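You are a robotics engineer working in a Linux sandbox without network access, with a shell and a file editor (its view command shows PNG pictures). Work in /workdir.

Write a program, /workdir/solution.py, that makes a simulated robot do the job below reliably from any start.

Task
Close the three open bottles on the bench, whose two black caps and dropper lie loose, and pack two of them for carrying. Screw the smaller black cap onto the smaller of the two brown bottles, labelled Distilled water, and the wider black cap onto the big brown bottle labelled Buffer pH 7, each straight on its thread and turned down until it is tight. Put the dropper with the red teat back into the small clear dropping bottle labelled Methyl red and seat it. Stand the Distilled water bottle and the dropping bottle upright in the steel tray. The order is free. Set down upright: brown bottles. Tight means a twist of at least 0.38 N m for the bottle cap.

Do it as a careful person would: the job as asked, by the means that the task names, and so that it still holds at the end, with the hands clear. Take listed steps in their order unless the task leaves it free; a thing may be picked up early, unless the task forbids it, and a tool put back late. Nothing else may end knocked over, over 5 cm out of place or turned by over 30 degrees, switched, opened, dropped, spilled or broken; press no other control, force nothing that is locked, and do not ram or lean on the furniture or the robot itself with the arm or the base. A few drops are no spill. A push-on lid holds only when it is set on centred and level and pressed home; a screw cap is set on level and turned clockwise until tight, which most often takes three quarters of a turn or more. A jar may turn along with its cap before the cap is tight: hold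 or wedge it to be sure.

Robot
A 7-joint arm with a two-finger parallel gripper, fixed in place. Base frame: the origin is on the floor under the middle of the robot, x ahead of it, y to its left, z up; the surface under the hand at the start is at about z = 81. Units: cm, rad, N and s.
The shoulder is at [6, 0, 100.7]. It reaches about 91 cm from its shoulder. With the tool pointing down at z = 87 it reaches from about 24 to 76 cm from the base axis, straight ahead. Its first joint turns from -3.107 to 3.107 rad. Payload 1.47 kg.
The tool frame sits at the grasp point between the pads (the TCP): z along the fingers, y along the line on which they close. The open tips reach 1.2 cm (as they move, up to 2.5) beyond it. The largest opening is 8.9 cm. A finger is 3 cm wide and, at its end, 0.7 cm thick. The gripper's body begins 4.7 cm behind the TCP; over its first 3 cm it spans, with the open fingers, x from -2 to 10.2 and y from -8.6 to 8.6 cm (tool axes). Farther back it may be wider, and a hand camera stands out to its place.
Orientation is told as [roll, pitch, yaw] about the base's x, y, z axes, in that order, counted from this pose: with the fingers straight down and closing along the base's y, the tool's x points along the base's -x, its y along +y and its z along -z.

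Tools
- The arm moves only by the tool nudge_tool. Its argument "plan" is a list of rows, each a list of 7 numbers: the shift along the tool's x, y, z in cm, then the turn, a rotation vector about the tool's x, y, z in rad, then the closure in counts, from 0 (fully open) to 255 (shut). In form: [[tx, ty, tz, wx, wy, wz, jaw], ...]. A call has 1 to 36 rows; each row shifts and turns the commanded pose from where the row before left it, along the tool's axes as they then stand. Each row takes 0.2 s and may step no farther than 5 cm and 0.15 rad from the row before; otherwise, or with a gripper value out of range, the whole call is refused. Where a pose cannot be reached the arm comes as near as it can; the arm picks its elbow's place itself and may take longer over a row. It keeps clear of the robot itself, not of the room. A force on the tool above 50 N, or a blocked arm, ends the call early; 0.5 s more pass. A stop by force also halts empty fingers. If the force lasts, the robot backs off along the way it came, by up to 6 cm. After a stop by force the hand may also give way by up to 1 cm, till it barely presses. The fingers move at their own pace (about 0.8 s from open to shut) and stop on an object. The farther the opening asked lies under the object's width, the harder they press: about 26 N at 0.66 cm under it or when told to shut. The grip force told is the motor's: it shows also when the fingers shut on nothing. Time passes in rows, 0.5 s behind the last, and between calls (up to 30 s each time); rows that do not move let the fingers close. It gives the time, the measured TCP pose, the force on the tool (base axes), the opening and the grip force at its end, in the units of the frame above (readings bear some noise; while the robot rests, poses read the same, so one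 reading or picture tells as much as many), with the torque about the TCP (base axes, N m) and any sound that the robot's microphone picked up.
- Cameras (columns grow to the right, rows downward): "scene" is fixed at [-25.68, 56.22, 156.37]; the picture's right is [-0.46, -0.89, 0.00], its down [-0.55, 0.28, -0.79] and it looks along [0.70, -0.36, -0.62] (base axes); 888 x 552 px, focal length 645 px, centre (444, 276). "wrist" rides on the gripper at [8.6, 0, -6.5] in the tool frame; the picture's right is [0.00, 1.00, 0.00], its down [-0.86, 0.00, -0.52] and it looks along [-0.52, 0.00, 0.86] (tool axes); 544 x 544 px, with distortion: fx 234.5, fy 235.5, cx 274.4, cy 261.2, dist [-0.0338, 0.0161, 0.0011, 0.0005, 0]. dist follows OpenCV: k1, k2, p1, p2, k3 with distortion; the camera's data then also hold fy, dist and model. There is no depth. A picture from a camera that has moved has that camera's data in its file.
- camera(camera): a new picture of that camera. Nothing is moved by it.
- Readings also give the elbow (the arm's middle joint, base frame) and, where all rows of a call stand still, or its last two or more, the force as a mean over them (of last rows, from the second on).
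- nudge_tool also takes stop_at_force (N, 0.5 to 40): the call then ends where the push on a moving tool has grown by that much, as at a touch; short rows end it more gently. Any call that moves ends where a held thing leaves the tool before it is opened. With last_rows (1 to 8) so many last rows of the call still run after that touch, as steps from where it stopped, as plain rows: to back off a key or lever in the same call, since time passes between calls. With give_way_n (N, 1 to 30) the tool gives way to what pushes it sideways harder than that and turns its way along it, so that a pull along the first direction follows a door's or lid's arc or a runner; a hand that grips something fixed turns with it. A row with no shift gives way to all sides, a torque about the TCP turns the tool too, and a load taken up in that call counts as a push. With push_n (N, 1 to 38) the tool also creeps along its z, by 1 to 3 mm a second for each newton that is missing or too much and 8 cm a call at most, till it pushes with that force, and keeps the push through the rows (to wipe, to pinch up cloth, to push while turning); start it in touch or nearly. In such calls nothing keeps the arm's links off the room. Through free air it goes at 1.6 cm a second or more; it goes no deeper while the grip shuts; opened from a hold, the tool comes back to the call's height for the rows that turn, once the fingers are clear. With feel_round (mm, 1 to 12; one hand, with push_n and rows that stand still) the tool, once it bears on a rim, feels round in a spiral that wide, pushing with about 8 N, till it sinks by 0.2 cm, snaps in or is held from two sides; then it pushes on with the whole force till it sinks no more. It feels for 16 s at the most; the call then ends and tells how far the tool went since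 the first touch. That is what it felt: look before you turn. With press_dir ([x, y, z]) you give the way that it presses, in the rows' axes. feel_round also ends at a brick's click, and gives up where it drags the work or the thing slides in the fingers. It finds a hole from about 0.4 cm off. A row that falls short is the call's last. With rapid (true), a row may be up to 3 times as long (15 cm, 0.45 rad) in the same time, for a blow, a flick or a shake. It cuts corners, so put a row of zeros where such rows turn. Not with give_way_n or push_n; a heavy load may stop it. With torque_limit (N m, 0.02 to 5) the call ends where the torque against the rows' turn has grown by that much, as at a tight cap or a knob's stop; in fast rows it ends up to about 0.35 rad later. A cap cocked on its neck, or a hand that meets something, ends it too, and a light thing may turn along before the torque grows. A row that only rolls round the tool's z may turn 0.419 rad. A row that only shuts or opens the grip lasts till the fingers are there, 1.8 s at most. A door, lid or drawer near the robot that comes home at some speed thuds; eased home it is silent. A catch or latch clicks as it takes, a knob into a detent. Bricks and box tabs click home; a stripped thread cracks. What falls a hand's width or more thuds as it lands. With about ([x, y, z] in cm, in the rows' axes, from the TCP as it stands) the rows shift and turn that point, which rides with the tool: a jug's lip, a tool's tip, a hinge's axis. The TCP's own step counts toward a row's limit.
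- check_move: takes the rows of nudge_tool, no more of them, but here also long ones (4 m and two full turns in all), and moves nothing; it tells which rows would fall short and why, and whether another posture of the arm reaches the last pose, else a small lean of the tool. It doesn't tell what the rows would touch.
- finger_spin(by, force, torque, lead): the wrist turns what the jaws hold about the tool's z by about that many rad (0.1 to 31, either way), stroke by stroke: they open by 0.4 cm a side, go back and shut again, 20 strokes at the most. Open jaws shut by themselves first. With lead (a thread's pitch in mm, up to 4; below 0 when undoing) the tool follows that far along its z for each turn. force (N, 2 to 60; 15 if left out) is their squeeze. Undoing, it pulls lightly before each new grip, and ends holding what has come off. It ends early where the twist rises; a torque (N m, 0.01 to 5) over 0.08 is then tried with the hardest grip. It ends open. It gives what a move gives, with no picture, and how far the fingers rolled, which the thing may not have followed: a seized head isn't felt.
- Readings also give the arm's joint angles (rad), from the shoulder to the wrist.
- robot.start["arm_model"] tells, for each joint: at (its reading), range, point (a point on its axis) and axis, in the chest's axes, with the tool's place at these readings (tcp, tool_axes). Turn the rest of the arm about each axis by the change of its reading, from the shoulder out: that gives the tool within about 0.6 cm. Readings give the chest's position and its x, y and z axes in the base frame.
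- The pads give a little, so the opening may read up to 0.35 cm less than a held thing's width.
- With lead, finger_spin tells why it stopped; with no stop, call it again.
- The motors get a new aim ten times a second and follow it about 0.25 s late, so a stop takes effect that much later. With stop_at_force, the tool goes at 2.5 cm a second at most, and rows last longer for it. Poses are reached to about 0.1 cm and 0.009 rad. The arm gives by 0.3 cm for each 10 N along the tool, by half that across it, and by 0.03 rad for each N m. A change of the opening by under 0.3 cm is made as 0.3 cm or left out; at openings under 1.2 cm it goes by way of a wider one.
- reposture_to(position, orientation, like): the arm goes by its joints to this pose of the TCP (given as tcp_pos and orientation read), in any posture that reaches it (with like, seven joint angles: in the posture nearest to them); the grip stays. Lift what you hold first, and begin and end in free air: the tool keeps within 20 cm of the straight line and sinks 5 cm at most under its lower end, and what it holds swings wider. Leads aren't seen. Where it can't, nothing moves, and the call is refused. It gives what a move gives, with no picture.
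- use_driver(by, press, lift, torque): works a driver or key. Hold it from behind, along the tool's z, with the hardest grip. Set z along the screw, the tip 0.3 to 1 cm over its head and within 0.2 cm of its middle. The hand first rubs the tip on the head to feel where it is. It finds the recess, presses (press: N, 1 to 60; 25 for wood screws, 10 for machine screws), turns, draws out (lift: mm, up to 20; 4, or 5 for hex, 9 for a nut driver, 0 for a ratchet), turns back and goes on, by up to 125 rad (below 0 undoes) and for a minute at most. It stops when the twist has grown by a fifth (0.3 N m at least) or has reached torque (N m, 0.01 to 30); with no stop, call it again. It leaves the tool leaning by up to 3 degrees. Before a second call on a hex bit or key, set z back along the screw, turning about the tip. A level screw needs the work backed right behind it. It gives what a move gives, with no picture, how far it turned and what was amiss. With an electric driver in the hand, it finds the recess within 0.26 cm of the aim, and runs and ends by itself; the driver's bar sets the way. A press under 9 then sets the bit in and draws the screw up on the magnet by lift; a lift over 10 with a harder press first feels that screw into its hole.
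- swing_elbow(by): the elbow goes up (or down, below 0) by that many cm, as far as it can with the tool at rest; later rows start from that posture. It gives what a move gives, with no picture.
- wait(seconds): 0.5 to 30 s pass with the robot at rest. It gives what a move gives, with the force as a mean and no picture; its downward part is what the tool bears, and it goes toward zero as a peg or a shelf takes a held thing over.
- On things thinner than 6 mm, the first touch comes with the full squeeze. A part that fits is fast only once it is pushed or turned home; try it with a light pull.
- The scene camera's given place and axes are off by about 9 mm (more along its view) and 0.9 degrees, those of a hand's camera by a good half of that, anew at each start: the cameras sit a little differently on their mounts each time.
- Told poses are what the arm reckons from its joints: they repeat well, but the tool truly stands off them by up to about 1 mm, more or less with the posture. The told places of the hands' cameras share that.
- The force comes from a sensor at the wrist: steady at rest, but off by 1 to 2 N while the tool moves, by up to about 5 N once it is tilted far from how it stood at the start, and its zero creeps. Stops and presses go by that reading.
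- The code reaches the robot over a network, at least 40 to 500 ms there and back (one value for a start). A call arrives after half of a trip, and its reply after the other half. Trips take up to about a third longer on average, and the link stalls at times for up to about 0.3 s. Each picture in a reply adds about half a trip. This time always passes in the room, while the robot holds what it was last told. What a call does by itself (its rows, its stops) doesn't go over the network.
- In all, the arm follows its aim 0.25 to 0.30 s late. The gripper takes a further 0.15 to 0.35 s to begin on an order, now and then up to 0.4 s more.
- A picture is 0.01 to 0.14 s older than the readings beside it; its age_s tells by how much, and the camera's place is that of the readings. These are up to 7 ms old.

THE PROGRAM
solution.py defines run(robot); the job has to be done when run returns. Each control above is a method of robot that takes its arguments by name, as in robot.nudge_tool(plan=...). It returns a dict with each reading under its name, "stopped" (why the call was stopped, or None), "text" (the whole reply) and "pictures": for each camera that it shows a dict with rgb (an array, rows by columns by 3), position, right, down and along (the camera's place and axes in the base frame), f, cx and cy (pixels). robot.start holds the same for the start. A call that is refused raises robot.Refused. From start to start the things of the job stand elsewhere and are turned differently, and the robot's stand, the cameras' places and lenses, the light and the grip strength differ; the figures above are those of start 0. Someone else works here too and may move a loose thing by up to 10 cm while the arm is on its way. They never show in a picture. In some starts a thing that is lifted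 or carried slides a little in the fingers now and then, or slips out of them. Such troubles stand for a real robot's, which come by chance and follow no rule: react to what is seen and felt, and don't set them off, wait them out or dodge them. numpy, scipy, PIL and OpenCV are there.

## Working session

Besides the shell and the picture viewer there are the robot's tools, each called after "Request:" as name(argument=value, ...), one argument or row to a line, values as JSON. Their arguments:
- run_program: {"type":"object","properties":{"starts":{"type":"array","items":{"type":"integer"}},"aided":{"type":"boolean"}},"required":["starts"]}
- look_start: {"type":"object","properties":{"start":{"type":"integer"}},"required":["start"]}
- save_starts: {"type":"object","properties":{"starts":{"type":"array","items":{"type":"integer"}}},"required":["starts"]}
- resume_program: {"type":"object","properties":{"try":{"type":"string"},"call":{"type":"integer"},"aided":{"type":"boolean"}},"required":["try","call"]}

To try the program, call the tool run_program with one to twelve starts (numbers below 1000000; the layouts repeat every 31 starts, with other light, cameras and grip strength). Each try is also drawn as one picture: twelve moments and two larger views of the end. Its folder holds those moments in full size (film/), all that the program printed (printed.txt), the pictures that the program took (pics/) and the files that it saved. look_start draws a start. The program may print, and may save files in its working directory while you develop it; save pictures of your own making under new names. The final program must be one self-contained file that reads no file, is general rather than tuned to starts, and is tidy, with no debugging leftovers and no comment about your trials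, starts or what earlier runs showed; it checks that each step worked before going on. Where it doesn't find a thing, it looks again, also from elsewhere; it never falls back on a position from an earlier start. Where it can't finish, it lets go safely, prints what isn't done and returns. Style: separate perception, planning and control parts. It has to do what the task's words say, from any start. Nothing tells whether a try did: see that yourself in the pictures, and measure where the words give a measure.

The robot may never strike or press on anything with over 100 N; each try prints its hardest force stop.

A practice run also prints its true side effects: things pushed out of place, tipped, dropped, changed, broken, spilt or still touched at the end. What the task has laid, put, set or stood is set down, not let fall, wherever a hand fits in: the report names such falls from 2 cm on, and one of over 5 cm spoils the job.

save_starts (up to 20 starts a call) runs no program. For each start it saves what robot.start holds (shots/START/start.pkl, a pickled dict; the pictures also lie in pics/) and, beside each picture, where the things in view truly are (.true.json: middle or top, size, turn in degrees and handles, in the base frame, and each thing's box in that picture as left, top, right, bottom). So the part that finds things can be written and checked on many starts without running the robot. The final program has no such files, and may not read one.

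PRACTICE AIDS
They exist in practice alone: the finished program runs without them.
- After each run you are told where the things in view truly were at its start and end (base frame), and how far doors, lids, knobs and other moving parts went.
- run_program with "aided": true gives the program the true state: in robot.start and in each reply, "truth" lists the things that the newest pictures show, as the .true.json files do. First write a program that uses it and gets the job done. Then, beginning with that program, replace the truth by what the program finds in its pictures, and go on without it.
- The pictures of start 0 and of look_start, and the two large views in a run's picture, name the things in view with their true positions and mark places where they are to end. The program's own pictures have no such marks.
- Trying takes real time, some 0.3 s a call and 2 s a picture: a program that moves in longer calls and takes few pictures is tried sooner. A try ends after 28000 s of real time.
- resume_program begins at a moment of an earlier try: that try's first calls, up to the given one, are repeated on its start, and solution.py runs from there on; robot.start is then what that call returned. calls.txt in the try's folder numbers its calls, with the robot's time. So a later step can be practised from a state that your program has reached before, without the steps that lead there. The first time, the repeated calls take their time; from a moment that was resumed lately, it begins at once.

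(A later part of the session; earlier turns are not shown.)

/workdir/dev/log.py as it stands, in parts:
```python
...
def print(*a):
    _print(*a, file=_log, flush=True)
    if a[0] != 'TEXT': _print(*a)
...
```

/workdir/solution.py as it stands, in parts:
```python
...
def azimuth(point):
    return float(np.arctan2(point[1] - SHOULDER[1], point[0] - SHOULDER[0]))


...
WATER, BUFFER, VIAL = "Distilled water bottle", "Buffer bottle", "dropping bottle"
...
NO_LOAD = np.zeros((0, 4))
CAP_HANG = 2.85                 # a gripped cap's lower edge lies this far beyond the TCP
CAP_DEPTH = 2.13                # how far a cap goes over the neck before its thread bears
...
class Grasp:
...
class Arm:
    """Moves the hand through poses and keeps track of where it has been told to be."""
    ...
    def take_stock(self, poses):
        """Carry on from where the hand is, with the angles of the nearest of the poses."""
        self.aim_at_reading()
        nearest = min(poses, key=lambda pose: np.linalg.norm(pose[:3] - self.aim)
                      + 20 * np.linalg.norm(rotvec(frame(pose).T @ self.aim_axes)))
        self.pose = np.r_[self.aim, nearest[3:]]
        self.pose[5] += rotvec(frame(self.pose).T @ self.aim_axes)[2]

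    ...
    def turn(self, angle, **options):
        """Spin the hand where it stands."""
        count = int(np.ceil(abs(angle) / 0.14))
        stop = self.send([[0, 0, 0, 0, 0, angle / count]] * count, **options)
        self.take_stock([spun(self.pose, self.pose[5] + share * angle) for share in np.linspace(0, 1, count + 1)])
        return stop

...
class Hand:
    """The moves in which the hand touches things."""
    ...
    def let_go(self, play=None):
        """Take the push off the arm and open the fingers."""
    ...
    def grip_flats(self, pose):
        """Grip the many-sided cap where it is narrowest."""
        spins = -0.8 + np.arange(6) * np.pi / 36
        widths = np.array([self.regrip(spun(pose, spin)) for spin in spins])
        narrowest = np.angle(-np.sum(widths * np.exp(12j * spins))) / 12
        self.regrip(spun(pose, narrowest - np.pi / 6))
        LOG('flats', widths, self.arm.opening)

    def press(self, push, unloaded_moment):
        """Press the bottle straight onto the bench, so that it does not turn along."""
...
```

```bash
cd /workdir; f() { awk -v a=$2 -v b=$3 '$1>a && $1<b' runs/046_start$1/trace.txt | sed 's/aimtilt \[[^]]*\]//; s/aim \[[^]]*\]//; s/  */ /g' | cut -c1-210; echo; }; f 322 682 700; f 322 760 778; f 325 684 702
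```

```text
683.6 call 14 [ -0.01 0.01 0.47 -0. -0. 0. 126. ] {'stop_at_force': 4.0} tcp [52.98 25.15 90.53] F [ 0. -0.2 0. ] M [ 0.04 -0.02 0. ] w 4.49 0.1 
684.9 call 0 {'seconds': 0.5} tcp [52.97 25.14 90.55] F [-0.1 -0.2 -0.1] M [ 0.05 -0.02 0. ] w 4.49 0.1 
686.3 call 1 [ 0. 0. 0. 0. 0. 0. 255.] {} tcp [52.97 25.15 90.55] F [ 0.1 -0.1 0.1] M [ 0.02 -0.02 0.01] w 2.48 24.2 
688.3 call 6 [ -0.01 -0.01 -0.3 -0. -0. 0. 255. ] {} tcp [52.92 25.15 92.26] F [ 0.1 0. -1.2] M [ 0.01 0. -0.01] w 2.48 24.9 
689.6 call 0 {'seconds': 0.5} tcp [52.91 25.14 92.22] F [ 0. 0. -1.3] M [ 0.01 -0.01 0. ] w 2.48 24.8 
692.0 call 35 [ 0.19 -0.72 0.01 -0. -0. 0.03 255. ] {'stop_at_force': 4.0} tcp [52.18 28.22 92.51] F [-0.1 0.4 -0.1] M [ 0.05 -0.04 -0.01] w 1.4 25.3 stopped in row 6: the held thing left the tool; th
693.6 call 1 [ 0. 0. 0. 0. 0. 0. 126.] {} tcp [52.19 28.21 92.51] F [-0.2 0. -0.3] M [ 0.01 -0.05 0. ] w 4.52 0.0 
695.8 call 7 [ 0. -0. -0.97 0. -0.01 -0. 126. ] {} tcp [52.21 28.3 99.31] F [-0.1 -0.5 -0.2] M [ 0.08 -0.03 0. ] w 4.52 0.0 
696.9 call 0 {'by': 20.0} tcp [52.2 28.3 99.28] F [-0.1 -0.5 -0.1] M [ 0.09 -0.03 0. ] w 4.52 0.0 

762.1 call 14 [ 0.01 -0.05 0.47 -0. -0. -0. 126. ] {'stop_at_force': 4.0} tcp [51.9 28.08 90.45] F [0. 0. 0.1] M [ 0.01 -0.04 0. ] w 4.52 0.0 
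763.4 call 0 {'seconds': 0.5} tcp [51.89 28.09 90.49] F [-0.1 0.1 0.1] M [ 0.01 -0.03 0. ] w 4.52 0.1 
764.8 call 1 [ 0. 0. 0. 0. 0. 0. 255.] {} tcp [51.89 28.09 90.49] F [-0.1 0.2 0.2] M [-0.03 -0.05 -0.01] w 2.6 25.4 
766.7 call 6 [ -0. 0. -0.33 0. 0. 0. 255. ] {} tcp [51.86 28.06 92.22] F [-0.1 -0.1 -1.2] M [ 0.03 -0.04 -0.01] w 2.6 24.8 
768.0 call 0 {'seconds': 0.5} tcp [51.86 28.05 92.2 ] F [-0.1 -0.1 -1.2] M [ 0.03 -0.03 -0.01] w 2.6 24.1 
771.0 call 29 [ 0.42 -0.63 -0.01 0. 0. 0.04 255. ] {'stop_at_force': 4.0} tcp [51.98 32.99 94.51] F [-0.1 -0.1 -1. ] M [ 0.04 -0.03 -0.01] w 1.4 25.3 stopped in row 8: the held thing left the tool; th
772.7 call 1 [ 0. 0. 0. 0. 0. 0. 126.] {} tcp [51.98 32.99 94.52] F [ 0.2 -0.3 0.1] M [ 0.03 0. -0.01] w 4.49 0.1 
775.1 call 7 [ 0. 0. -0.97 0. -0. 0. 126. ] {} tcp [ 51.95 33. 101.32] F [-0.3 -0.1 -0.1] M [ 0.03 -0.08 -0.01] w 4.45 0.1 
776.3 call 0 {'by': 20.0} tcp [ 51.97 32.99 101.27] F [-0.2 0. 0. ] M [ 0.02 -0.06 -0.01] w 4.45 0.0 

685.6 call 14 [ -0.01 -0.02 0.48 -0. -0. -0. 126. ] {'stop_at_force': 4.0} tcp [55.46 -0.72 90.49] F [ 0.4 -0.5 -0.1] M [ 0.06 0.05 -0.01] w 4.45 0.0 
686.9 call 0 {'seconds': 0.5} tcp [55.46 -0.7 90.5 ] F [ 0.4 -0.4 0. ] M [ 0.06 0.05 -0.01] w 4.45 0.1 
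688.5 call 1 [ 0. 0. 0. 0. 0. 0. 255.] {} tcp [55.46 -0.7 90.5 ] F [ 0.4 -0.5 0.1] M [ 0.05 0.05 -0.01] w 2.47 28.0 
690.5 call 6 [ 0.01 -0.01 -0.29 -0. 0. 0. 255. ] {} tcp [55.54 -0.7 92.16] F [ 0.3 -0.3 -1.2] M [ 0.03 0.05 -0.01] w 2.47 27.6 
691.7 call 0 {'seconds': 0.5} tcp [55.52 -0.7 92.13] F [ 0.2 -0.2 -1.3] M [ 0.03 0.03 -0.01] w 2.47 27.8 
694.6 call 36 [ 0.15 -0.69 -0.01 -0. -0. 0.01 255. ] {'stop_at_force': 4.0} tcp [56.69 3.7 92.5 ] F [-0.1 0.1 4.4] M [ 0.04 0.07 -0.01] w 1.37 28.2 stopped in row 8: the force on the tool changed by
695.6 call 1 [ 0. -0. -0.13 0. 0. 0. 255. ] {} tcp [56.7 3.72 92.5 ] F [0.3 0. 2.9] M [ 0.14 -0.01 -0.01] w 1.37 27.8 
697.3 call 1 [ 0. 0. 0. 0. 0. 0. 126.] {} tcp [56.69 3.73 92.49] F [ 0.4 -0.4 -0.2] M [ 0.05 0.05 -0.01] w 4.52 0.0 
699.5 call 7 [ 0. 0. -0.97 0. -0. -0. 126. ] {} tcp [56.63 3.61 99.1 ] F [ 0.4 -0.3 0. ] M [ 0.03 0.05 -0.01] w 4.52 0.0 
```

```bash
cd /workdir; grep -H "^tighten" runs/04[02]*/log.txt | awk '$2<23.5' | cut -c6-200; grep -c "^tighten" runs/04[026]*/log.txt | awk -F: '$2!=2'
```

```text
042_start313/log.txt:tighten 22.91 0.02 [0.   0.22 0.25 0.28 0.27 0.24 0.36 0.33 0.37 0.41 0.42 0.41] 0.08 3.31
042_start313/log.txt:tighten 22.54 0.0 [0.   0.35 0.41 0.48 0.54 0.59 0.63] 0.11 4.12
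042_start318/log.txt:tighten 19.04 0.0 [0.   0.23 0.26 0.28 0.31 0.31 0.35 0.37 0.32 0.38 0.36 0.26 0.37 0.37 0.32 0.34 0.35 0.37 0.37 0.39 0.36 0.3  0.34 0.35] 0.06 3.33
042_start318/log.txt:tighten 19.69 -0.07 [0.   0.39 0.34 0.41 0.44 0.39 0.42] 0.06 3.33
042_start318/log.txt:tighten 19.32 0.05 [0.   0.27 0.37 0.42 0.46 0.55 0.45 0.51 0.39 0.5 ] 0.12 4.16
042_start345/log.txt:tighten 19.23 -0.01 [0.   0.18 0.23 0.26 0.27 0.25 0.28 0.31 0.35 0.29 0.28 0.38 0.34 0.35 0.35 0.41 0.31 0.34 0.38 0.34 0.41 0.31 0.34 0.36] 0.09 3.33
042_start345/log.txt:tighten 19.32 -0.01 [0.   0.42 0.47 0.52 0.51 0.48 0.43 0.3  0.54] 0.32 4.17
042_start364/log.txt:tighten 22.17 0.0 [0.   0.22 0.28 0.3  0.32 0.32 0.32 0.41 0.45 0.42] 0.11 3.33
042_start364/log.txt:tighten 21.8 0.0 [0.   0.38 0.44 0.46 0.55 0.4  0.42 0.58 0.56] 0.12 4.17
runs/042_start318/log.txt:3
```

```bash
cd /workdir; grep -n "torque_limit" runs/042_start318/trace.txt | head -2 | cut -c1-260; t=$(grep "torque_limit" runs/042_start318/trace.txt | head -1 | cut -d' ' -f1); grep -n " $t s" runs/042_start318/calls.txt
cat > dev/exp_tight.py <<'EOF'

def run(robot):
    arm = Arm(robot); arm.jaw = 255; p = arm.tcp; hand = Hand(arm)
    arm.take_stock([np.r_[p, azimuth(p), 0.0, s] for s in np.arange(-2.4, 2.5, 0.2)])
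    hand.grasp = Grasp(WATER, arm.pose, 5.4, 4.0, 3.38, NO_LOAD)
    pose = np.r_[p[:2], 81 + 19.2 + CAP_HANG - CAP_DEPTH, arm.pose[3:]]
    def yaws():
        T = [t for t in robot.camera(camera='wrist')['truth'] if 'centre' in t and np.linalg.norm(t['centre'][:2] - p[:2]) < 2]
        return {t['name'][-3:]: t['yaw'] for t in T}
    hand.grip_flats(pose); zero = arm.moment
    print('grip', arm.opening, arm.reply['finger_force'], yaws())
    hand.press(19.0, zero); z0 = arm.tcp[2]; s0 = arm.pose[5]
    for push in [19] * 12 + [21] * 3 + [23] * 3 + [25] * 3 + [27] * 3 + [29] * 3:
        arm.turn(0.045, push_n=float(push))
        print(push, 'spin %.0f' % np.degrees(arm.pose[5] - s0), 'Mz %.2f' % (arm.moment[2] - zero[2]), 'F', arm.force, 'dz %.2f' % (z0 - arm.tcp[2]), arm.opening, arm.reply['finger_force'], yaws())
        if z0 - arm.tcp[2] > 0.7: break
    hand.let_go(); print(yaws())
EOF
cat src/{a_head,b_geom,c1_view,c2_find,c3_scene,d_plan,e_arm,f_job}.py dev/log.py dev/exp_tight.py > solution.py
```

```text
36:123.1 call 34 [  0.     0.     0.     0.     0.     0.14 255.  ] {'push_n': 8.0, 'torque_limit': 0.12} tcp [ 41.9   17.55 100.62] aim [ 41.99  17.59 100.91] aimtilt [0.   0.01 1.8 ] F [-1.8 -0.3  1. ] M [-0.04  0.26 -0.09] w 3.39 21.6 stopped in row 34: the
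163:361.3 call 34 [  0.     0.     0.     0.     0.     0.14 255.  ] {'push_n': 8.0, 'torque_limit': 0.12} tcp [ 11.75  50.97 103.91] aim [ 11.68  50.96 104.19] aimtilt [-0.   -0.    1.96] F [ 0.3 -0.2  0.8] M [ 0.02  0.   -0.12] w 4.22 19.8 stopped in row 33:
52:52 123.1 s nudge_tool
```

Request:
resume_program(
  try="042_start318",
  call=52,
  aided=true,
)

```text
start 318: the program ran to its end; ended at 195 s after 81 calls; force stops 0; side effects: none; picture: runs/047_start318/film.png
truly, at the start (base frame, cm): reagent bottle middle [42.0, 17.5, 90.6], turned 135.0 degrees; reagent bottle middle [11.7, 51.0, 92.3], turned -69.0 degrees; dropping bottle middle [32.0, 27.4, 85.2], turned -157.0 degrees; steel tray top [46.7, 55.2, 81.3], turned -45.0 degrees; dropper middle [27.3, 41.4, 82.1], turned -45.0 degrees
truly, at the end (base frame, cm): reagent bottle middle [42.1, 17.7, 90.6], turned 99.0 degrees; reagent bottle middle [11.7, 51.0, 92.3], turned -69.0 degrees; dropping bottle middle [32.0, 27.4, 85.2], turned -157.0 degrees; steel tray top [46.7, 55.2, 81.3], turned -45.0 degrees; bottle cap middle [42.1, 17.7, 99.1], turned 73.0 degrees; dropper middle [27.3, 41.4, 82.1], turned -45.0 degrees; weighing beaker middle [70.7, 11.3, 84.0], turned -75.0 degrees; comparison tube middle [66.5, 32.9, 82.1], turned -135.0 degrees; steel tray middle [46.7, 55.2, 83.1], turned -45.0 degrees; bottle cap middle [43.1, 58.7, 82.7], turned -45.0 degrees
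truly, parts that move: end socket cover turns from 0 (shut) to 140 (open) degrees: -0 at the start, -0 to -0 on the way, -0 at the end
grip 3.33 20.9 {'tle': 136.0, 'cap': 122.0}
19 spin 2 Mz 0.23 F [-2.7 -0.8 19.2] dz 0.00 3.33 20.5 {'tle': 136.0, 'cap': 120.0}
19 spin 5 Mz 0.28 F [-2.7 -1.6 19.5] dz 0.00 3.33 20.9 {'tle': 136.0, 'cap': 117.0}
19 spin 7 Mz 0.29 F [-1.8 -1.  17.7] dz 0.01 3.33 20.7 {'tle': 135.0, 'cap': 115.0}
19 spin 10 Mz 0.28 F [-2.8 -1.4 19.2] dz 0.01 3.33 21.2 {'tle': 135.0, 'cap': 112.0}
19 spin 12 Mz 0.27 F [-2.3  0.6 18.9] dz 0.03 3.33 20.9 {'tle': 132.0, 'cap': 110.0}
19 spin 15 Mz 0.32 F [-1.2  1.4 18.1] dz 0.03 3.33 21.8 {'tle': 131.0, 'cap': 108.0}
19 spin 18 Mz 0.30 F [ 1.1  2.1 17.1] dz 0.04 3.33 20.5 {'tle': 130.0, 'cap': 105.0}
19 spin 20 Mz 0.37 F [ 1.6  0.8 17.6] dz 0.04 3.33 20.9 {'tle': 129.0, 'cap': 102.0}
19 spin 23 Mz 0.36 F [-0.9 -0.2 19.8] dz 0.05 3.33 20.9 {'tle': 127.0, 'cap': 100.0}
19 spin 25 Mz 0.35 F [ 1.   0.6 17.6] dz 0.06 3.33 20.5 {'tle': 124.0, 'cap': 97.0}
19 spin 28 Mz 0.34 F [ 0.9  0.8 19.2] dz 0.06 3.26 21.0 {'tle': 122.0, 'cap': 95.0}
19 spin 30 Mz 0.38 F [ 1.3  1.3 19.1] dz 0.07 3.26 21.0 {'tle': 119.0, 'cap': 93.0}
21 spin 33 Mz 0.39 F [ 0.7  0.2 19.2] dz 0.07 3.26 21.1 {'tle': 117.0, 'cap': 90.0}
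21 spin 36 Mz 0.38 F [ 1.6  0.2 20.5] dz 0.07 3.33 20.6 {'tle': 114.0, 'cap': 88.0}
21 spin 38 Mz 0.37 F [-0.2  0.1 21. ] dz 0.09 3.26 21.3 {'tle': 112.0, 'cap': 85.0}
23 spin 41 Mz 0.42 F [ 0.  -0.8 22.7] dz 0.10 3.33 21.5 {'tle': 109.0, 'cap': 83.0}
23 spin 43 Mz 0.38 F [-1.2  0.4 22.7] dz 0.09 3.33 20.4 {'tle': 107.0, 'cap': 81.0}
23 spin 46 Mz 0.42 F [ 0.6 -0.6 22.3] dz 0.10 3.33 21.0 {'tle': 105.0, 'cap': 79.0}
25 spin 48 Mz 0.42 F [-0.4 -0.2 24.1] dz 0.11 3.33 20.7 {'tle': 103.0, 'cap': 77.0}
25 spin 51 Mz 0.41 F [ 0.4 -1.2 24.2] dz 0.11 3.33 21.1 {'tle': 101.0, 'cap': 74.0}
25 spin 53 Mz 0.38 F [ 0.5 -1.2 23.1] dz 0.20 3.36 20.5 {'tle': 100.0, 'cap': 74.0}
27 spin 56 Mz 0.37 F [-0.9 -0.2 24.3] dz 0.31 3.36 21.3 {'tle': 100.0, 'cap': 73.0}
27 spin 59 Mz 0.29 F [-1.   0.4 24.7] dz 0.44 3.39 21.1 {'tle': 100.0, 'cap': 73.0}
27 spin 61 Mz 0.28 F [ 0.  -1.  24.3] dz 0.54 3.39 20.8 {'tle': 99.0, 'cap': 73.0}
29 spin 64 Mz 0.27 F [-0.8 -0.1 24.7] dz 0.68 3.46 21.1 {'tle': 99.0, 'cap': 73.0}
29 spin 67 Mz 0.22 F [ 0.2 -1.5 24.5] dz 0.82 3.46 21.3 {'tle': 99.0, 'cap': 73.0}
{'tle': 99.0, 'cap': 73.0}
```

```bash
cd /workdir && wc -l src/*.py dev/log.py && cat dev/build.sh && cat src/a_head.py src/b_geom.py src/e_arm.py
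```

```text
   15 src/a_head.py
  145 src/b_geom.py
  144 src/c1_view.py
  233 src/c2_find.py
  164 src/c3_scene.py
  329 src/d_plan.py
  297 src/e_arm.py
  272 src/f_job.py
   32 dev/log.py
 1631 total
cd /workdir; cat src/{a_head,b_geom,c1_view,c2_find,c3_scene,d_plan,e_arm,f_job}.py dev/log.py > solution.py; python -m py_compile solution.py
"""Close the two brown bottles and the dropping bottle, and stand two of them in the tray.

Parts: geometry, perception (wrist camera), planning (reach and clearance), control (arm), job.
Units: cm, rad, N, N m.  A pose is [x, y, z, heading, lean, spin]: the fingers lean from
straight down toward the heading, and the hand is then spun about them.
"""
import itertools
from collections import Counter
from dataclasses import dataclass

import cv2
import numpy as np
from scipy.optimize import least_squares
from scipy.spatial.transform import Rotation


# ======================================================================================
# Geometry
# ======================================================================================

UP = np.array([0.0, 0.0, 1.0])
SHOULDER = np.array([6.0, 0.0])
READ_ZERO = np.diag([-1.0, 1.0, -1.0])      # tool axes at which the orientation reads zero
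MAX_OPENING = 8.89
TRAVEL_LEAN = 0.75                          # the hand changes its heading only while it leans no more than this


class Trouble(Exception):
    """A step did not work out."""


def rot_z(angle):
    c, s = np.cos(angle), np.sin(angle)
    return np.array([[c, -s, 0.0], [s, c, 0.0], [0.0, 0.0, 1.0]])


def rotvec(matrix):
    return Rotation.from_matrix(matrix).as_rotvec()


def unit(angle):
    return np.array([np.cos(angle), np.sin(angle)])


def wrap(angle):
    return (angle + np.pi) % (2 * np.pi) - np.pi


def azimuth(point):
    return float(np.arctan2(point[1] - SHOULDER[1], point[0] - SHOULDER[0]))


def radius(point):
    return float(np.linalg.norm(point[:2] - SHOULDER))


def frame(pose):
    """Tool axes (columns, base frame) of a pose."""
    c, s = np.cos(pose[4]), np.sin(pose[4])
    return rot_z(pose[3]) @ np.array([[c, 0.0, s], [0.0, -1.0, 0.0], [s, 0.0, -c]]) @ rot_z(pose[5])


def pose_with(point, in_tool, heading, lean, spin):
    """The pose that brings the point `in_tool` of the hand to `point`."""
    pose = np.array([0.0, 0.0, 0.0, heading, lean, spin])
    pose[:3] = np.asarray(point) - frame(pose) @ np.asarray(in_tool)
    return pose


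def shifted(pose, shift):
    return np.r_[pose[:3] + shift, pose[3:]]


def spun(pose, spin):
    return np.r_[pose[:5], spin]


def read_tool(reply):
    """Measured TCP and tool axes."""
    axes = Rotation.from_euler("xyz", reply["orientation"]).as_matrix() @ READ_ZERO
    return np.array(reply["tcp_pos"], float), axes


def tip_reach(opening):
    """How far the finger tips stand beyond the TCP."""
    return float(np.interp(opening, [2.3, 3.3, 4.4, 5.4, 7.2, 8.9], [2.5, 2.45, 2.37, 2.2, 1.81, 1.24]))


def hand_balls(opening):
    """The hand as balls [x, y, z, r] in the tool frame."""
    tip, half = tip_reach(opening), opening / 2
    balls = [(8.4, 0, -7.3, 2.4), (5.0, 0, -9.5, 2.0), (0, 0, -14, 4.2), (0, 0, -18, 4.4),
             (0, 0, -22, 4.6), (0, 0, -26, 4.8), (0, 0, -6.7, 2.0)]
    for side in (-1, 1):
        balls += [(0, side * 3.0, -6.7, 2.0), (0, side * 1.5, -10.2, 3.75),
                  (0, side * (half + 1.9), tip - 6.1, 1.8), (0, side * (half / 2 + 2.8), tip - 8.4, 1.9),
                  (0, side * (half + 1.3), tip - 4.4, 1.5)]
        balls += [(x, side * (half + 0.35), tip - 0.4, 0.4) for x in (-1.1, 0, 1.1)]
        balls += [(x, side * (half + 0.5), tip - 1.5, 0.6) for x in (-0.95, 0.95)]
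        balls += [(x, side * (half + 0.8), tip - 2.8, 0.9) for x in (-0.7, 0.7)]
    return np.array(balls, float)


class Chain:
    """Forward and inverse kinematics from the robot's own arm model."""

    def __init__(self, start):
        model, chest = start["arm_model"], np.array(start["chest position"])
        self.home = np.array(model["at"])
        self.limits = np.array(model["range"])
        self.points = np.array(model["point"]) + chest
        self.axes = np.array([np.array(a) / np.linalg.norm(a) for a in model["axis"]])
        self.tcp = np.array(model["tcp"]) + chest
        self.tool = Rotation.from_matrix(np.array(model["tool_axes"]).T).as_matrix()
        self.cross = [np.cross(np.eye(3), a) for a in self.axes]
        self.square = [k @ k for k in self.cross]

    def forward(self, joints):
        """TCP, tool axes, and each joint's point and axis."""
        turn, shift = np.eye(3), np.zeros(3)
        points, axes = np.empty((7, 3)), np.empty((7, 3))
        for i, angle in enumerate(joints - self.home):
            points[i], axes[i] = turn @ self.points[i] + shift, turn @ self.axes[i]
            turn = turn @ (np.eye(3) + np.sin(angle) * self.cross[i] + (1 - np.cos(angle)) * self.square[i])
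            shift = points[i] - turn @ self.points[i]
        return turn @ self.tcp + shift, turn @ self.tool, points, axes

    def solve(self, pose, joints=None):
        """Joint angles for a pose, near `joints` or else with the elbow up; None if out of reach."""
        if joints is None:
            plain = np.r_[pose[:4], min(pose[4], TRAVEL_LEAN), 0.0]
            joints = np.array([azimuth(pose), 0.2, 0.0, 1.4, 0.0, 1.2 - plain[4],
                               (azimuth(pose) - pose[3]) * np.cos(plain[4])])
            for share in (0.0, 0.35, 0.7, 1.0):         # lean and spin bit by bit, as the arm will
                joints = None if joints is None else self.solve(plain + share * (pose - plain), joints)
            return joints
        goal = frame(pose)
        for _ in range(40):
            tcp, tool, points, axes = self.forward(joints)
            error = np.r_[pose[:3] - tcp, 25 * rotvec(goal @ tool.T)]
            if np.linalg.norm(error) < 0.05:
                return joints
            jacobian = np.vstack([np.cross(axes, tcp - points).T, 25 * axes.T])
            step = jacobian.T @ np.linalg.solve(jacobian @ jacobian.T + 2 * np.eye(6), error)
            joints = joints + step * min(1.0, 0.4 / np.abs(step).max())
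        return None

    def can_bend(self, joints, spare):
        """Whether the bending joints keep within their range, with the elbow short of straight."""
        low, high = self.limits[1::2].T
        return bool(np.all((low + spare < joints[1::2]) & (joints[1::2] < high - spare)) and joints[3] > 0.3 + spare)

    def balls(self, joints):
        """Forearm and wrist as balls [x, y, z, r] in the base frame."""
        _, _, points, axes = self.forward(joints)
        wrist = points[5]
        balls = [[*(wrist - axes[4] * back), r] for back, r in ((5, 7.5), (11, 6.5), (17, 5.5), (23, 5.5))]
        balls += [[*(wrist + axes[5] * side), 5.5] for side in (-4, 4)]
        return np.array(balls + [[*points[3], 8.0]])



# ======================================================================================
# Control
# ======================================================================================

STILL = [0.0] * 6
GIVE = 0.03                     # cm by which the arm gives for each newton along the tool


class Arm:
    """Moves the hand through poses and keeps track of where it has been told to be."""

    def __init__(self, robot):
        self.robot, self.reply = robot, robot.start
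        self.jaw, self.pose = 0, None
        self.aim_at_reading()

    tcp = property(lambda self: read_tool(self.reply)[0])
    joints = property(lambda self: np.array(self.reply["joint angles"], float))
    force = property(lambda self: np.array(self.reply["wrist_force"], float))
    moment = property(lambda self: np.array(self.reply["moment"], float))
    opening = property(lambda self: float(self.reply["width"]))

    def aim_at_reading(self, share=1.0):
        """Draw the reckoned commanded pose toward the measured one."""
        tcp, axes = read_tool(self.reply)
        if share < 1.0 and np.linalg.norm(tcp - self.aim) < 0.2:
            tcp = self.aim + share * (tcp - self.aim)
            axes = self.aim_axes @ Rotation.from_rotvec(share * rotvec(self.aim_axes.T @ axes)).as_matrix()
        self.aim, self.aim_axes = tcp, axes

    def take_stock(self, poses):
        """Carry on from where the hand is, with the angles of the nearest of the poses."""
        self.aim_at_reading()
        nearest = min(poses, key=lambda pose: np.linalg.norm(pose[:3] - self.aim)
                      + 20 * np.linalg.norm(rotvec(frame(pose).T @ self.aim_axes)))
        self.pose = np.r_[self.aim, nearest[3:]]
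        self.pose[5] += rotvec(frame(self.pose).T @ self.aim_axes)[2]

    def call(self, control, **arguments):
        try:
            self.reply = control(**arguments)
        except self.robot.Refused as refusal:
            self.aim_at_reading()
            raise Trouble(f"the robot refused a move: {refusal}") from refusal

    def send(self, rows, **options):
        """Run rows as they are; gives the reason if the arm stopped on the way, else None."""
        self.call(self.robot.nudge_tool, plan=[[*map(float, row), self.jaw] for row in rows], **options)
        if 'heard' in self.reply['text'] or (self.reply['stopped'] and 'as much' not in self.reply['stopped'] and 'torque grew' not in self.reply['stopped']): print('TEXT', self.reply['t'], self.reply['stopped'], [l for l in self.reply['text'].split('\n') if 'heard' in l], self.reply['width'], self.tcp)  # LOG
        return self.reply["stopped"] or ("out of reach" if "out of reach" in self.reply["text"] else None)

    def straighten(self):
        """Take out a tilt or offset that the hand has picked up in giving way."""
        shift, tilt = self.aim_axes.T @ (self.pose[:3] - self.aim), rotvec(self.aim_axes.T @ frame(self.pose))
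        count = int(min(36, max(np.linalg.norm(shift) / 0.8, np.linalg.norm(tilt) / 0.025)))
        if count:
            self.send([np.r_[shift, tilt] / count] * count)
            self.aim, self.aim_axes = self.pose[:3], frame(self.pose)

    def follow(self, poses, **options):
        """Go through the poses; gives the reason if the arm stopped on the way, else None."""
        for first in range(0, len(poses), 36):
            self.straighten()
            batch, rows = poses[first:first + 36], []
            for pose in batch:
                axes = frame(pose)
                rows.append([*(self.aim_axes.T @ (pose[:3] - self.aim)), *rotvec(self.aim_axes.T @ axes)])
                self.aim, self.aim_axes = pose[:3], axes
            stop = self.send(rows, **options)
            if stop:
                self.take_stock([self.pose] + batch)
                return stop
            self.pose = batch[-1].copy()
            self.aim_at_reading(0.4)
        return None

    def move(self, goal, step=4.0, **options):
        return self.follow(line(self.pose, goal, step), **options)

    def rise(self, height, step=1.0, **options):
        return self.move(shifted(self.pose, height * UP), step, **options)

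    def turn(self, angle, **options):
        """Spin the hand where it stands."""
        count = int(np.ceil(abs(angle) / 0.14))
        stop = self.send([[0, 0, 0, 0, 0, angle / count]] * count, **options)
        self.take_stock([spun(self.pose, self.pose[5] + share * angle) for share in np.linspace(0, 1, count + 1)])
        return stop

    def reposture(self, pose, joints):
        orientation = Rotation.from_matrix(frame(pose) @ READ_ZERO).as_euler("xyz")
        self.call(self.robot.reposture_to, position=pose[:3].tolist(), orientation=orientation.tolist(),
                  like=joints.tolist())
        self.take_stock([pose])

    def raise_elbow(self):
        self.call(self.robot.swing_elbow, by=20.0)
        self.take_stock([self.pose])

    def set_opening(self, opening):
        self.jaw = int(np.clip(round(255 * (1 - opening / MAX_OPENING)), 0, 255))
        self.send([STILL])
        return self.opening

    def shut(self):
        return self.set_opening(0.0)

    def rest(self):
        """Stand still for a moment; gives the force."""
        self.call(self.robot.wait, seconds=0.5)
        return self.force

    def picture(self):
        return {**self.reply, **self.robot.camera(camera="wrist")}


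class Hand:
    """The moves in which the hand touches things."""

    TWIST = {WATER: 0.41, BUFFER: 0.50}         # what the wrist has to read for a cap to be tight

    def __init__(self, arm):
        self.arm = arm
        self.grasp = None                       # how the thing in the fingers was taken
        self.unloaded = np.zeros(3)             # the force reading with empty fingers

    def load(self):
        return NO_LOAD if self.grasp is None else self.grasp.load

    def balls(self):
        return np.vstack([hand_balls(self.arm.opening), self.load()])

    def holds(self):
        return self.grasp is not None and self.arm.opening > 0.6 * self.grasp.width

    def check_hold(self):
        if not self.holds():
            raise Trouble("the thing has slipped out of the fingers")

    def take(self, grasp):
        """Come down round a thing and shut the fingers on it."""
        arm = self.arm
        if arm.move(grasp.pose, step=0.5, stop_at_force=4.0):
            if arm.tcp[2] > grasp.pose[2] + 0.35:
                raise Trouble("the fingers met something on their way down")
            arm.rise(0.15)
        self.unloaded, self.grasp = arm.rest(), grasp
        if abs(arm.shut() - grasp.width) > 0.35:
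            self.let_go()
            raise Trouble("the fingers did not close on the thing")
        LOG('took', arm.opening, arm.reply['finger_force'])

    def let_go(self, play=None):
        """Take the push off the arm and open the fingers."""
        arm, grasp = self.arm, self.grasp
        push = (arm.force - self.unloaded)[2]
        if push > 3.0:
            arm.send([[*(arm.aim_axes.T @ UP * GIVE * push), 0, 0, 0]])
        arm.set_opening(grasp.opening if play is None else grasp.width + play)
        arm.take_stock([arm.pose])
        self.grasp = None

    def set_down(self, pose, weight):
        """Lower the held thing until the ground takes it, let go and rise clear of it."""
        arm, rise = self.arm, self.grasp.rise
        stop = arm.move(shifted(pose, -1.3 * UP), step=0.15, stop_at_force=weight + 2.5)
        stands = stop or (self.unloaded - arm.force)[2] < 0.5 * weight - 1.0
        LOG('set down', stop, arm.tcp - pose[:3], arm.force)
        if self.holds() and (not stands or arm.tcp[2] > pose[2] + 2.6):
            raise Trouble("the thing did not come to stand where it should")
        self.let_go()
        arm.rise(rise)

    def put_back(self):
        """Lay the held lid down where it was taken, let go and rise clear of it."""
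        arm, grasp = self.arm, self.grasp
        if not arm.move(shifted(grasp.pose, 1.0 * UP), step=0.5, stop_at_force=12.0):
            arm.move(shifted(grasp.pose, -1.0 * UP), step=0.15, stop_at_force=2.5)
        LOG('put back', arm.tcp - grasp.pose[:3], arm.force)
        self.let_go()
        arm.rise(grasp.rise)

    def carry(self, poses):
        """Lift the held thing, take it along the poses and set it down in the last."""
        arm, ahead, extra = self.arm, poses[1:-1], 0.0
        arm.move(poses[0], step=0.3)
        weight = (self.unloaded - arm.rest())[2]
        LOG('weight', weight)
        while ahead:
            self.check_hold()
            path = polyline([arm.pose] + [shifted(pose, extra * UP) for pose in ahead], 1.0)
            stop = arm.follow(path, stop_at_force=4.0)
            if not stop:
                break
            LOG('carry stop', stop, arm.tcp, arm.force)
            self.check_hold()
            extra += 0.8
            if extra > 3.5:
                raise Trouble("the carried thing keeps meeting something")
            arm.rise(0.8)
            ahead = ahead[int(np.argmin([np.linalg.norm(pose[:2] - arm.tcp[:2]) for pose in ahead])):]
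        self.set_down(poses[-1], max(weight, 0.0))

    def set_cap_on(self, rim):
        """Feel for the neck with light touches, and lower the held cap onto its thread."""
        arm, misses = self.arm, []
        while True:
            over = next_touch(rim, misses)
            arm.move(shifted(over, 0.7 * UP), step=1.0)
            self.check_hold()
            stop = arm.move(shifted(over, -1.4 * UP), step=0.1, stop_at_force=1.5)
            LOG('peck', len(misses), (arm.tcp - rim[:3]).round(2), arm.opening)
            if not stop:
                break
            if abs(arm.tcp[2] - rim[2]) > 0.7:
                raise Trouble("the cap has slid in the fingers")
            misses.append(arm.tcp[:2] - rim[:2])
            if len(misses) == 40:
                raise Trouble("the cap did not go over the neck")
            arm.rise(0.5)
        stop = arm.move(shifted(over, -(CAP_DEPTH + 1.0) * UP), step=0.1, stop_at_force=4.0)
        self.check_hold()
        LOG('thread', (arm.tcp - rim[:3]).round(2), stop)
        if not stop or abs(rim[2] - CAP_DEPTH - arm.tcp[2]) > 0.7:
            raise Trouble("the cap did not come to rest on the thread")

    def regrip(self, pose):
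        """Let go of the cap on its bottle and grip it anew."""
        grasp = self.grasp
        self.let_go(play=1.4)
        self.arm.move(pose, step=1.0)
        self.unloaded, self.grasp = self.arm.force, grasp
        if abs(self.arm.shut() - grasp.width) > 0.35:
            raise Trouble("the cap is not on its bottle")
        return self.arm.opening

    def run_down(self, pose):
        """Turn the cap lightly until it gets stiff; gives the angle turned."""
        arm, turned = self.arm, 0.0
        for _ in range(4):
            spin = arm.pose[5]
            arm.send([STILL] * 3, push_n=8.0)
            stop = arm.turn(STROKE - spin, push_n=8.0, torque_limit=0.12)
            turned += arm.pose[5] - spin
            LOG('stroke', round(turned, 2), stop, arm.tcp.round(2), arm.opening)
            if stop:
                return turned
            self.regrip(spun(pose, -STROKE))
        raise Trouble("the cap turns without getting tight")

    def grip_flats(self, pose):
        """Grip the many-sided cap where it is narrowest."""
        spins = -0.8 + np.arange(6) * np.pi / 36
        widths = np.array([self.regrip(spun(pose, spin)) for spin in spins])
        narrowest = np.angle(-np.sum(widths * np.exp(12j * spins))) / 12
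        self.regrip(spun(pose, narrowest - np.pi / 6))
        LOG('flats', widths, self.arm.opening)

    def press(self, push, unloaded_moment):
        """Press the bottle straight onto the bench, so that it does not turn along."""
        arm = self.arm
        arm.send([STILL] * 6, push_n=push)
        for _ in range(3):
            sideways = [arm.aim_axes.T @ (0.02 * reading * [1, 1, 0])
                        for reading in (arm.force - self.unloaded, arm.moment - unloaded_moment)]
            arm.send([np.concatenate(sideways), STILL, STILL], push_n=push)
        arm.take_stock([arm.pose])

    def tighten(self, pose, twist):
        """Turn the cap in small steps under a firm push; gives whether the wrist read the twist."""
        arm = self.arm
        self.grip_flats(pose)
        zero = arm.moment
        push = min(30.0, 0.92 * arm.reply["finger_force"])
        self.press(push, zero)
        height, twists = arm.tcp[2], [0.0]
        while len(twists) < 24 and arm.tcp[2] > height - 0.5 and np.sum(np.array(twists) >= twist) < 3:
            arm.turn(0.045, push_n=push)
            twists.append(arm.moment[2] - zero[2])
        LOG('tighten', push, zero[2], np.round(twists, 2), round(height - arm.tcp[2], 2), arm.opening)
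        return np.sum(np.array(twists) >= twist) >= 2

    def seat_dropper(self, seat):
        """Lead the held dropper into the mouth and press it home; gives whether it snapped in."""
        arm = self.arm
        stop = arm.move(shifted(seat, 2.2 * UP), step=0.2, stop_at_force=2.0)
        LOG('into mouth', stop, (arm.tcp - seat[:3]).round(2))
        if stop:
            return False
        for push in (12.0, 18.0):
            stop = arm.move(shifted(seat, -1.3 * UP), step=0.1, stop_at_force=push)
            LOG('seated', stop, (arm.tcp - seat[:3]).round(2), 'snap' in arm.reply['text'])
            if "snap" in arm.reply["text"]:
                return True
        return False
```

```bash
cd /workdir && cat src/f_job.py
```

```text
# ======================================================================================
# Job
# ======================================================================================

TRIES = 6


def planned(plan, what):
    if plan is None:
        raise Trouble(f"there is no room to {what}")
    return plan


class Job:
    """Looks at the bench, does the next step that is open, and looks again."""

    def __init__(self, robot):
        self.robot, self.scene = robot, Scene()
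        self.chain, self.arm = Chain(robot.start), Arm(robot)
        self.planner, self.hand = Planner(self.chain, self.scene), Hand(self.arm)
        self.white, self.calibrated = white_level(robot.start["pictures"]["wrist"]["rgb"]), False
        self.failures = Counter()       # for each step; None stands for getting clear and looking round
        self.fast = set()               # bottles whose lid is known to be tight or seated
        self.homes = {}                 # where things stood before they were moved for room
        self.clear_height = 0.0         # from here up, the hand is clear of what it works on

    def astray(self):
        """How far each joint is from the posture with the elbow up."""
        usual = self.chain.solve(self.arm.pose)
        return np.zeros(7) if usual is None else np.abs(self.arm.joints - usual)

    def go(self, goal):
        """Move through free air; the dropper goes low and slowly."""
        arm, hand = self.arm, self.hand
        if self.astray()[0] > 0.35:
            arm.raise_elbow()
        LOG('go', arm.joints, self.astray().max(), goal)
        gently = hand.grasp is not None and hand.grasp.name == DROPPER
        poses = self.planner.route(arm.pose, arm.joints, goal, hand.balls(), low=gently)
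        stop = arm.follow(polyline([arm.pose] + poses, 1.5) if gently else poses)
        self.clear_height = 0.0
        if hand.grasp is not None:
            hand.check_hold()
        if stop:
            raise Trouble(f"the arm was stopped on its way: {stop}")

    def unwind(self):
        """Bring an arm that has wound itself up back to its usual posture, high over the bench."""
        if self.arm.pose is not None:
            if self.astray()[4] < 1.5:
                return
            LOG('UNWIND', self.arm.joints)
            self.go(self.planner.raised(self.arm.pose, HOME[2], False))
        self.arm.reposture(HOME, self.chain.solve(HOME))

    def view(self):
        return View(self.arm.picture(), self.scene.mount, self.white, self.hand.load())

    def views_from(self, poses):
        views = []
        for pose in poses:
            self.go(pose)
            views.append(self.view())
        return views

    def survey(self):
        """Find everything; where something is missing, look from other places as well."""
        scene, views = self.scene, []
        loose = scene.loose_lids() - ({self.hand.grasp.name} if self.hand.grasp else set())
        self.unwind()
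        for shift in (0.0, 0.25, -0.25):
            views += self.views_from(survey_poses(shift))
            if not self.calibrated:
                scene.mount, scene.bench = calibrate(views)
                self.calibrated = True
                LOG('calib', scene.mount * 100, scene.bench)
            scene.survey(views, loose)
            if scene.places.keys() >= {TRAY, *LID_OF, *loose}:
                return
            LOG('MISSING', {TRAY, *LID_OF, *loose} - scene.places.keys())

    def locate(self, name):
        """Measure a thing's place from close by, and search for it if it has been moved."""
        for _ in range(3):
            old = self.scene.foot(name)
            new = self.scene.measure(name, self.views_from(self.planner.close_ups(name, self.hand.balls())))
            if new is not None and np.linalg.norm(new.foot - old) < 1.0:
                self.scene.places[name] = new
                return
            LOG('MOVED', name)
            self.survey()
        raise Trouble(f"the {name} could not be located")

    def approach(self, name, hover):
        """Go to just over a thing and see that it is still there."""
        self.go(hover)
        self.clear_height = hover[2]
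        if not self.scene.still_there(name, [self.view()]):
            raise Trouble(f"the {name} is no longer where it was")

    def take(self, grasp):
        self.arm.set_opening(grasp.opening)
        self.approach(grasp.name, grasp.hover)
        self.hand.take(grasp)

    def lift_lid(self, grasp):
        self.take(grasp)
        del self.scene.places[grasp.name]
        self.arm.move(grasp.hover, step=1.0)
        self.hand.check_hold()

    def move_thing(self, name, goal):
        """Carry an upright thing to a place; if that fails, bring it back."""
        grasp, poses = planned(self.planner.carry(name, goal), f"carry the {name}")
        self.take(grasp)
        try:
            self.hand.carry(poses)
        except Trouble:
            self.clear_height = self.arm.tcp[2] + grasp.rise
            if self.hand.holds():
                here = int(np.argmin([np.linalg.norm(pose[:2] - self.arm.tcp[:2]) for pose in poses]))
                self.hand.carry([shifted(pose, 2.0 * UP) for pose in poses[here::-1]] + [grasp.pose])
            raise
        self.scene.places[name] = Place(goal)

    def make_room(self, name, plan):
        """If there is no plan for a thing where it stands, move it to the nearest spot that has one."""
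        if plan() is not None:
            return
        self.locate(name)
        home = self.scene.places[name]
        for spot in self.planner.spare_spots(name):
            self.scene.places[name] = Place(spot + np.r_[2.0 * unit(azimuth(spot)), 0.0])
            works = plan() is not None
            self.scene.places[name] = home
            if works and self.planner.carry(name, spot) is not None:
                LOG('RELOCATE', name, home.foot, spot)
                self.homes.setdefault(name, home.foot)
                return self.move_thing(name, spot)
        raise Trouble(f"there is no better spot for the {name}")

    def fetch_cap(self, cap):
        self.locate(cap)
        centring, grasp = planned(self.planner.cap_grasps(cap), f"take the {cap}")
        self.take(centring)
        self.hand.let_go()
        self.arm.rise(centring.rise)
        self.lift_lid(grasp)

    def screw_cap(self, bottle):
        arm, hand, planner, cap = self.arm, self.hand, self.planner, LID_OF[bottle]
        self.make_room(bottle, lambda: planner.screw_pose(bottle))
        self.locate(bottle)
        rim = planned(planner.screw_pose(bottle), f"screw on the {cap}")
        if bottle in self.scene.closed:
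            self.take(planner.screw_grasp(bottle, rim))
        else:
            self.fetch_cap(cap)
            self.approach(bottle, shifted(rim, 2.0 * UP))
            hand.set_cap_on(rim)
            self.scene.closed.add(bottle)
        pose = np.r_[arm.tcp[:2], rim[2] - CAP_DEPTH, rim[3:]]
        hand.run_down(pose)
        if not any(hand.tighten(pose, hand.TWIST[bottle]) for _ in range(3)):
            raise Trouble(f"the {cap} did not get tight")
        self.fast.add(bottle)

    def insert_dropper(self, bottle):
        arm, hand, planner = self.arm, self.hand, self.planner
        self.make_room(bottle, lambda: planner.insertion(dropper_load()))
        self.locate(bottle)
        self.locate(DROPPER)
        grasp = planned(planner.dropper_grasp(), "take the dropper")
        hover = shifted(planned(planner.insertion(grasp.load), "put in the dropper"), 10.0 * UP)
        self.lift_lid(grasp)
        arm.move(planner.inward(arm.pose, hand.balls()), step=1.0)
        LOG('inward', arm.tcp - grasp.pose[:3], self.scene.from_edge(np.array([grasp.pose[:2], arm.tcp[:2]])))
        hand.check_hold()
        views = self.views_from(planner.beside(hover, hand.balls()) + [hover])
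        TRUTH(self, grasp)
        load = fit_held_dropper(views, grasp.load)
        if load is None:
            raise Trouble("the dropper hangs askew in the fingers")
        if not self.scene.vial_below(views[-1]):
            raise Trouble(f"the {bottle} is no longer where it was")
        LOG('load', load[7], load[-1])
        seat = planned(planner.insertion(load), "put in the dropper")
        self.go(shifted(seat, 9.0 * UP))
        self.clear_height = hover[2]
        if not hand.seat_dropper(seat):
            raise Trouble("the dropper did not snap in")
        self.scene.closed.add(bottle)
        self.fast.add(bottle)

    def pack(self, bottle):
        self.locate(bottle)
        self.move_thing(bottle, planned(self.planner.tray_spot(bottle), f"stand the {bottle} in the tray"))

    def bring_back(self, bottle):
        self.locate(bottle)
        if not self.planner.fits(bottle, self.homes[bottle], 0.3):
            raise Trouble(f"the {bottle}'s old place is taken")
        self.move_thing(bottle, self.homes[bottle])

    def rise_clear(self):
        if self.arm.tcp[2] < self.clear_height - 0.3:
            self.arm.rise(self.clear_height - self.arm.tcp[2])

    def withdraw(self):
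        """Put back a lid that is not on its bottle, let go, and rise clear."""
        hand, grasp = self.hand, self.hand.grasp
        loose = grasp and grasp.name in self.scene.loose_lids()
        if loose and hand.holds():
            self.rise_clear()
            self.go(self.planner.lead_in(grasp, hand.balls()))
            hand.put_back()
        elif grasp:
            hand.let_go()
        self.rise_clear()

    def open_steps(self):
        scene, bottles = self.scene, LID_OF.keys() & self.scene.places.keys()
        packed = {name for name in bottles if scene.in_tray(scene.foot(name), 4.0)}
        back = {name for name in bottles if np.linalg.norm(self.homes.get(name, scene.foot(name)) - scene.foot(name)) < 3.0}
        steps = ((self.screw_cap, WATER, self.fast), (self.screw_cap, BUFFER, self.fast), (self.bring_back, BUFFER, back),
                 (self.pack, WATER, packed), (self.insert_dropper, VIAL, self.fast), (self.pack, VIAL, packed))
        return [(step, name) for step, name, done in steps if name not in done]

    def next_step(self):
        """Each bottle's steps go in their order, and packing waits for the caps to leave the tray;
        a step that keeps failing lets the other bottles go first."""
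        firsts = {}
        for step, name in self.open_steps():
            firsts.setdefault(name, (step, name))
        ready = [work for work in firsts.values() if self.failures[work] < TRIES]
        if any(step == self.screw_cap for step, _ in ready):
            ready = [(step, name) for step, name in ready if step != self.pack]
        return min(ready, key=lambda work: self.failures[work] // 3, default=None)

    def run(self):
        while self.failures[None] < TRIES:
            work = None
            try:
                self.withdraw()
                self.survey()
                work = self.next_step()
                if work is None:
                    break
                step, name = work
                LOG('==', step.__name__, name, self.arm.reply['t'])
                step(name)
            except Trouble as trouble:
                print(f"Looking again: {trouble}.", self.arm.reply['t'])
                DUMP(self, sum(self.failures.values()))
                self.failures[work] += 1
        else:
            self.let_go_safely()
        left = [f"{step.__name__.replace('_', ' ')} ({name})" for step, name in self.open_steps()]
        print("Not done: " + ", ".join(left) if left else "All done.", self.arm.reply['t'])

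    def let_go_safely(self):
        """Lower whatever is still held until it rests, open the fingers and rise."""
        if self.hand.holds():
            self.arm.rise(self.scene.bench - self.arm.tcp[2], step=0.5, stop_at_force=5.0)
        self.arm.set_opening(MAX_OPENING)
        self.arm.rise(8.0, stop_at_force=10.0)


def run(robot):
    Job(robot).run()
```

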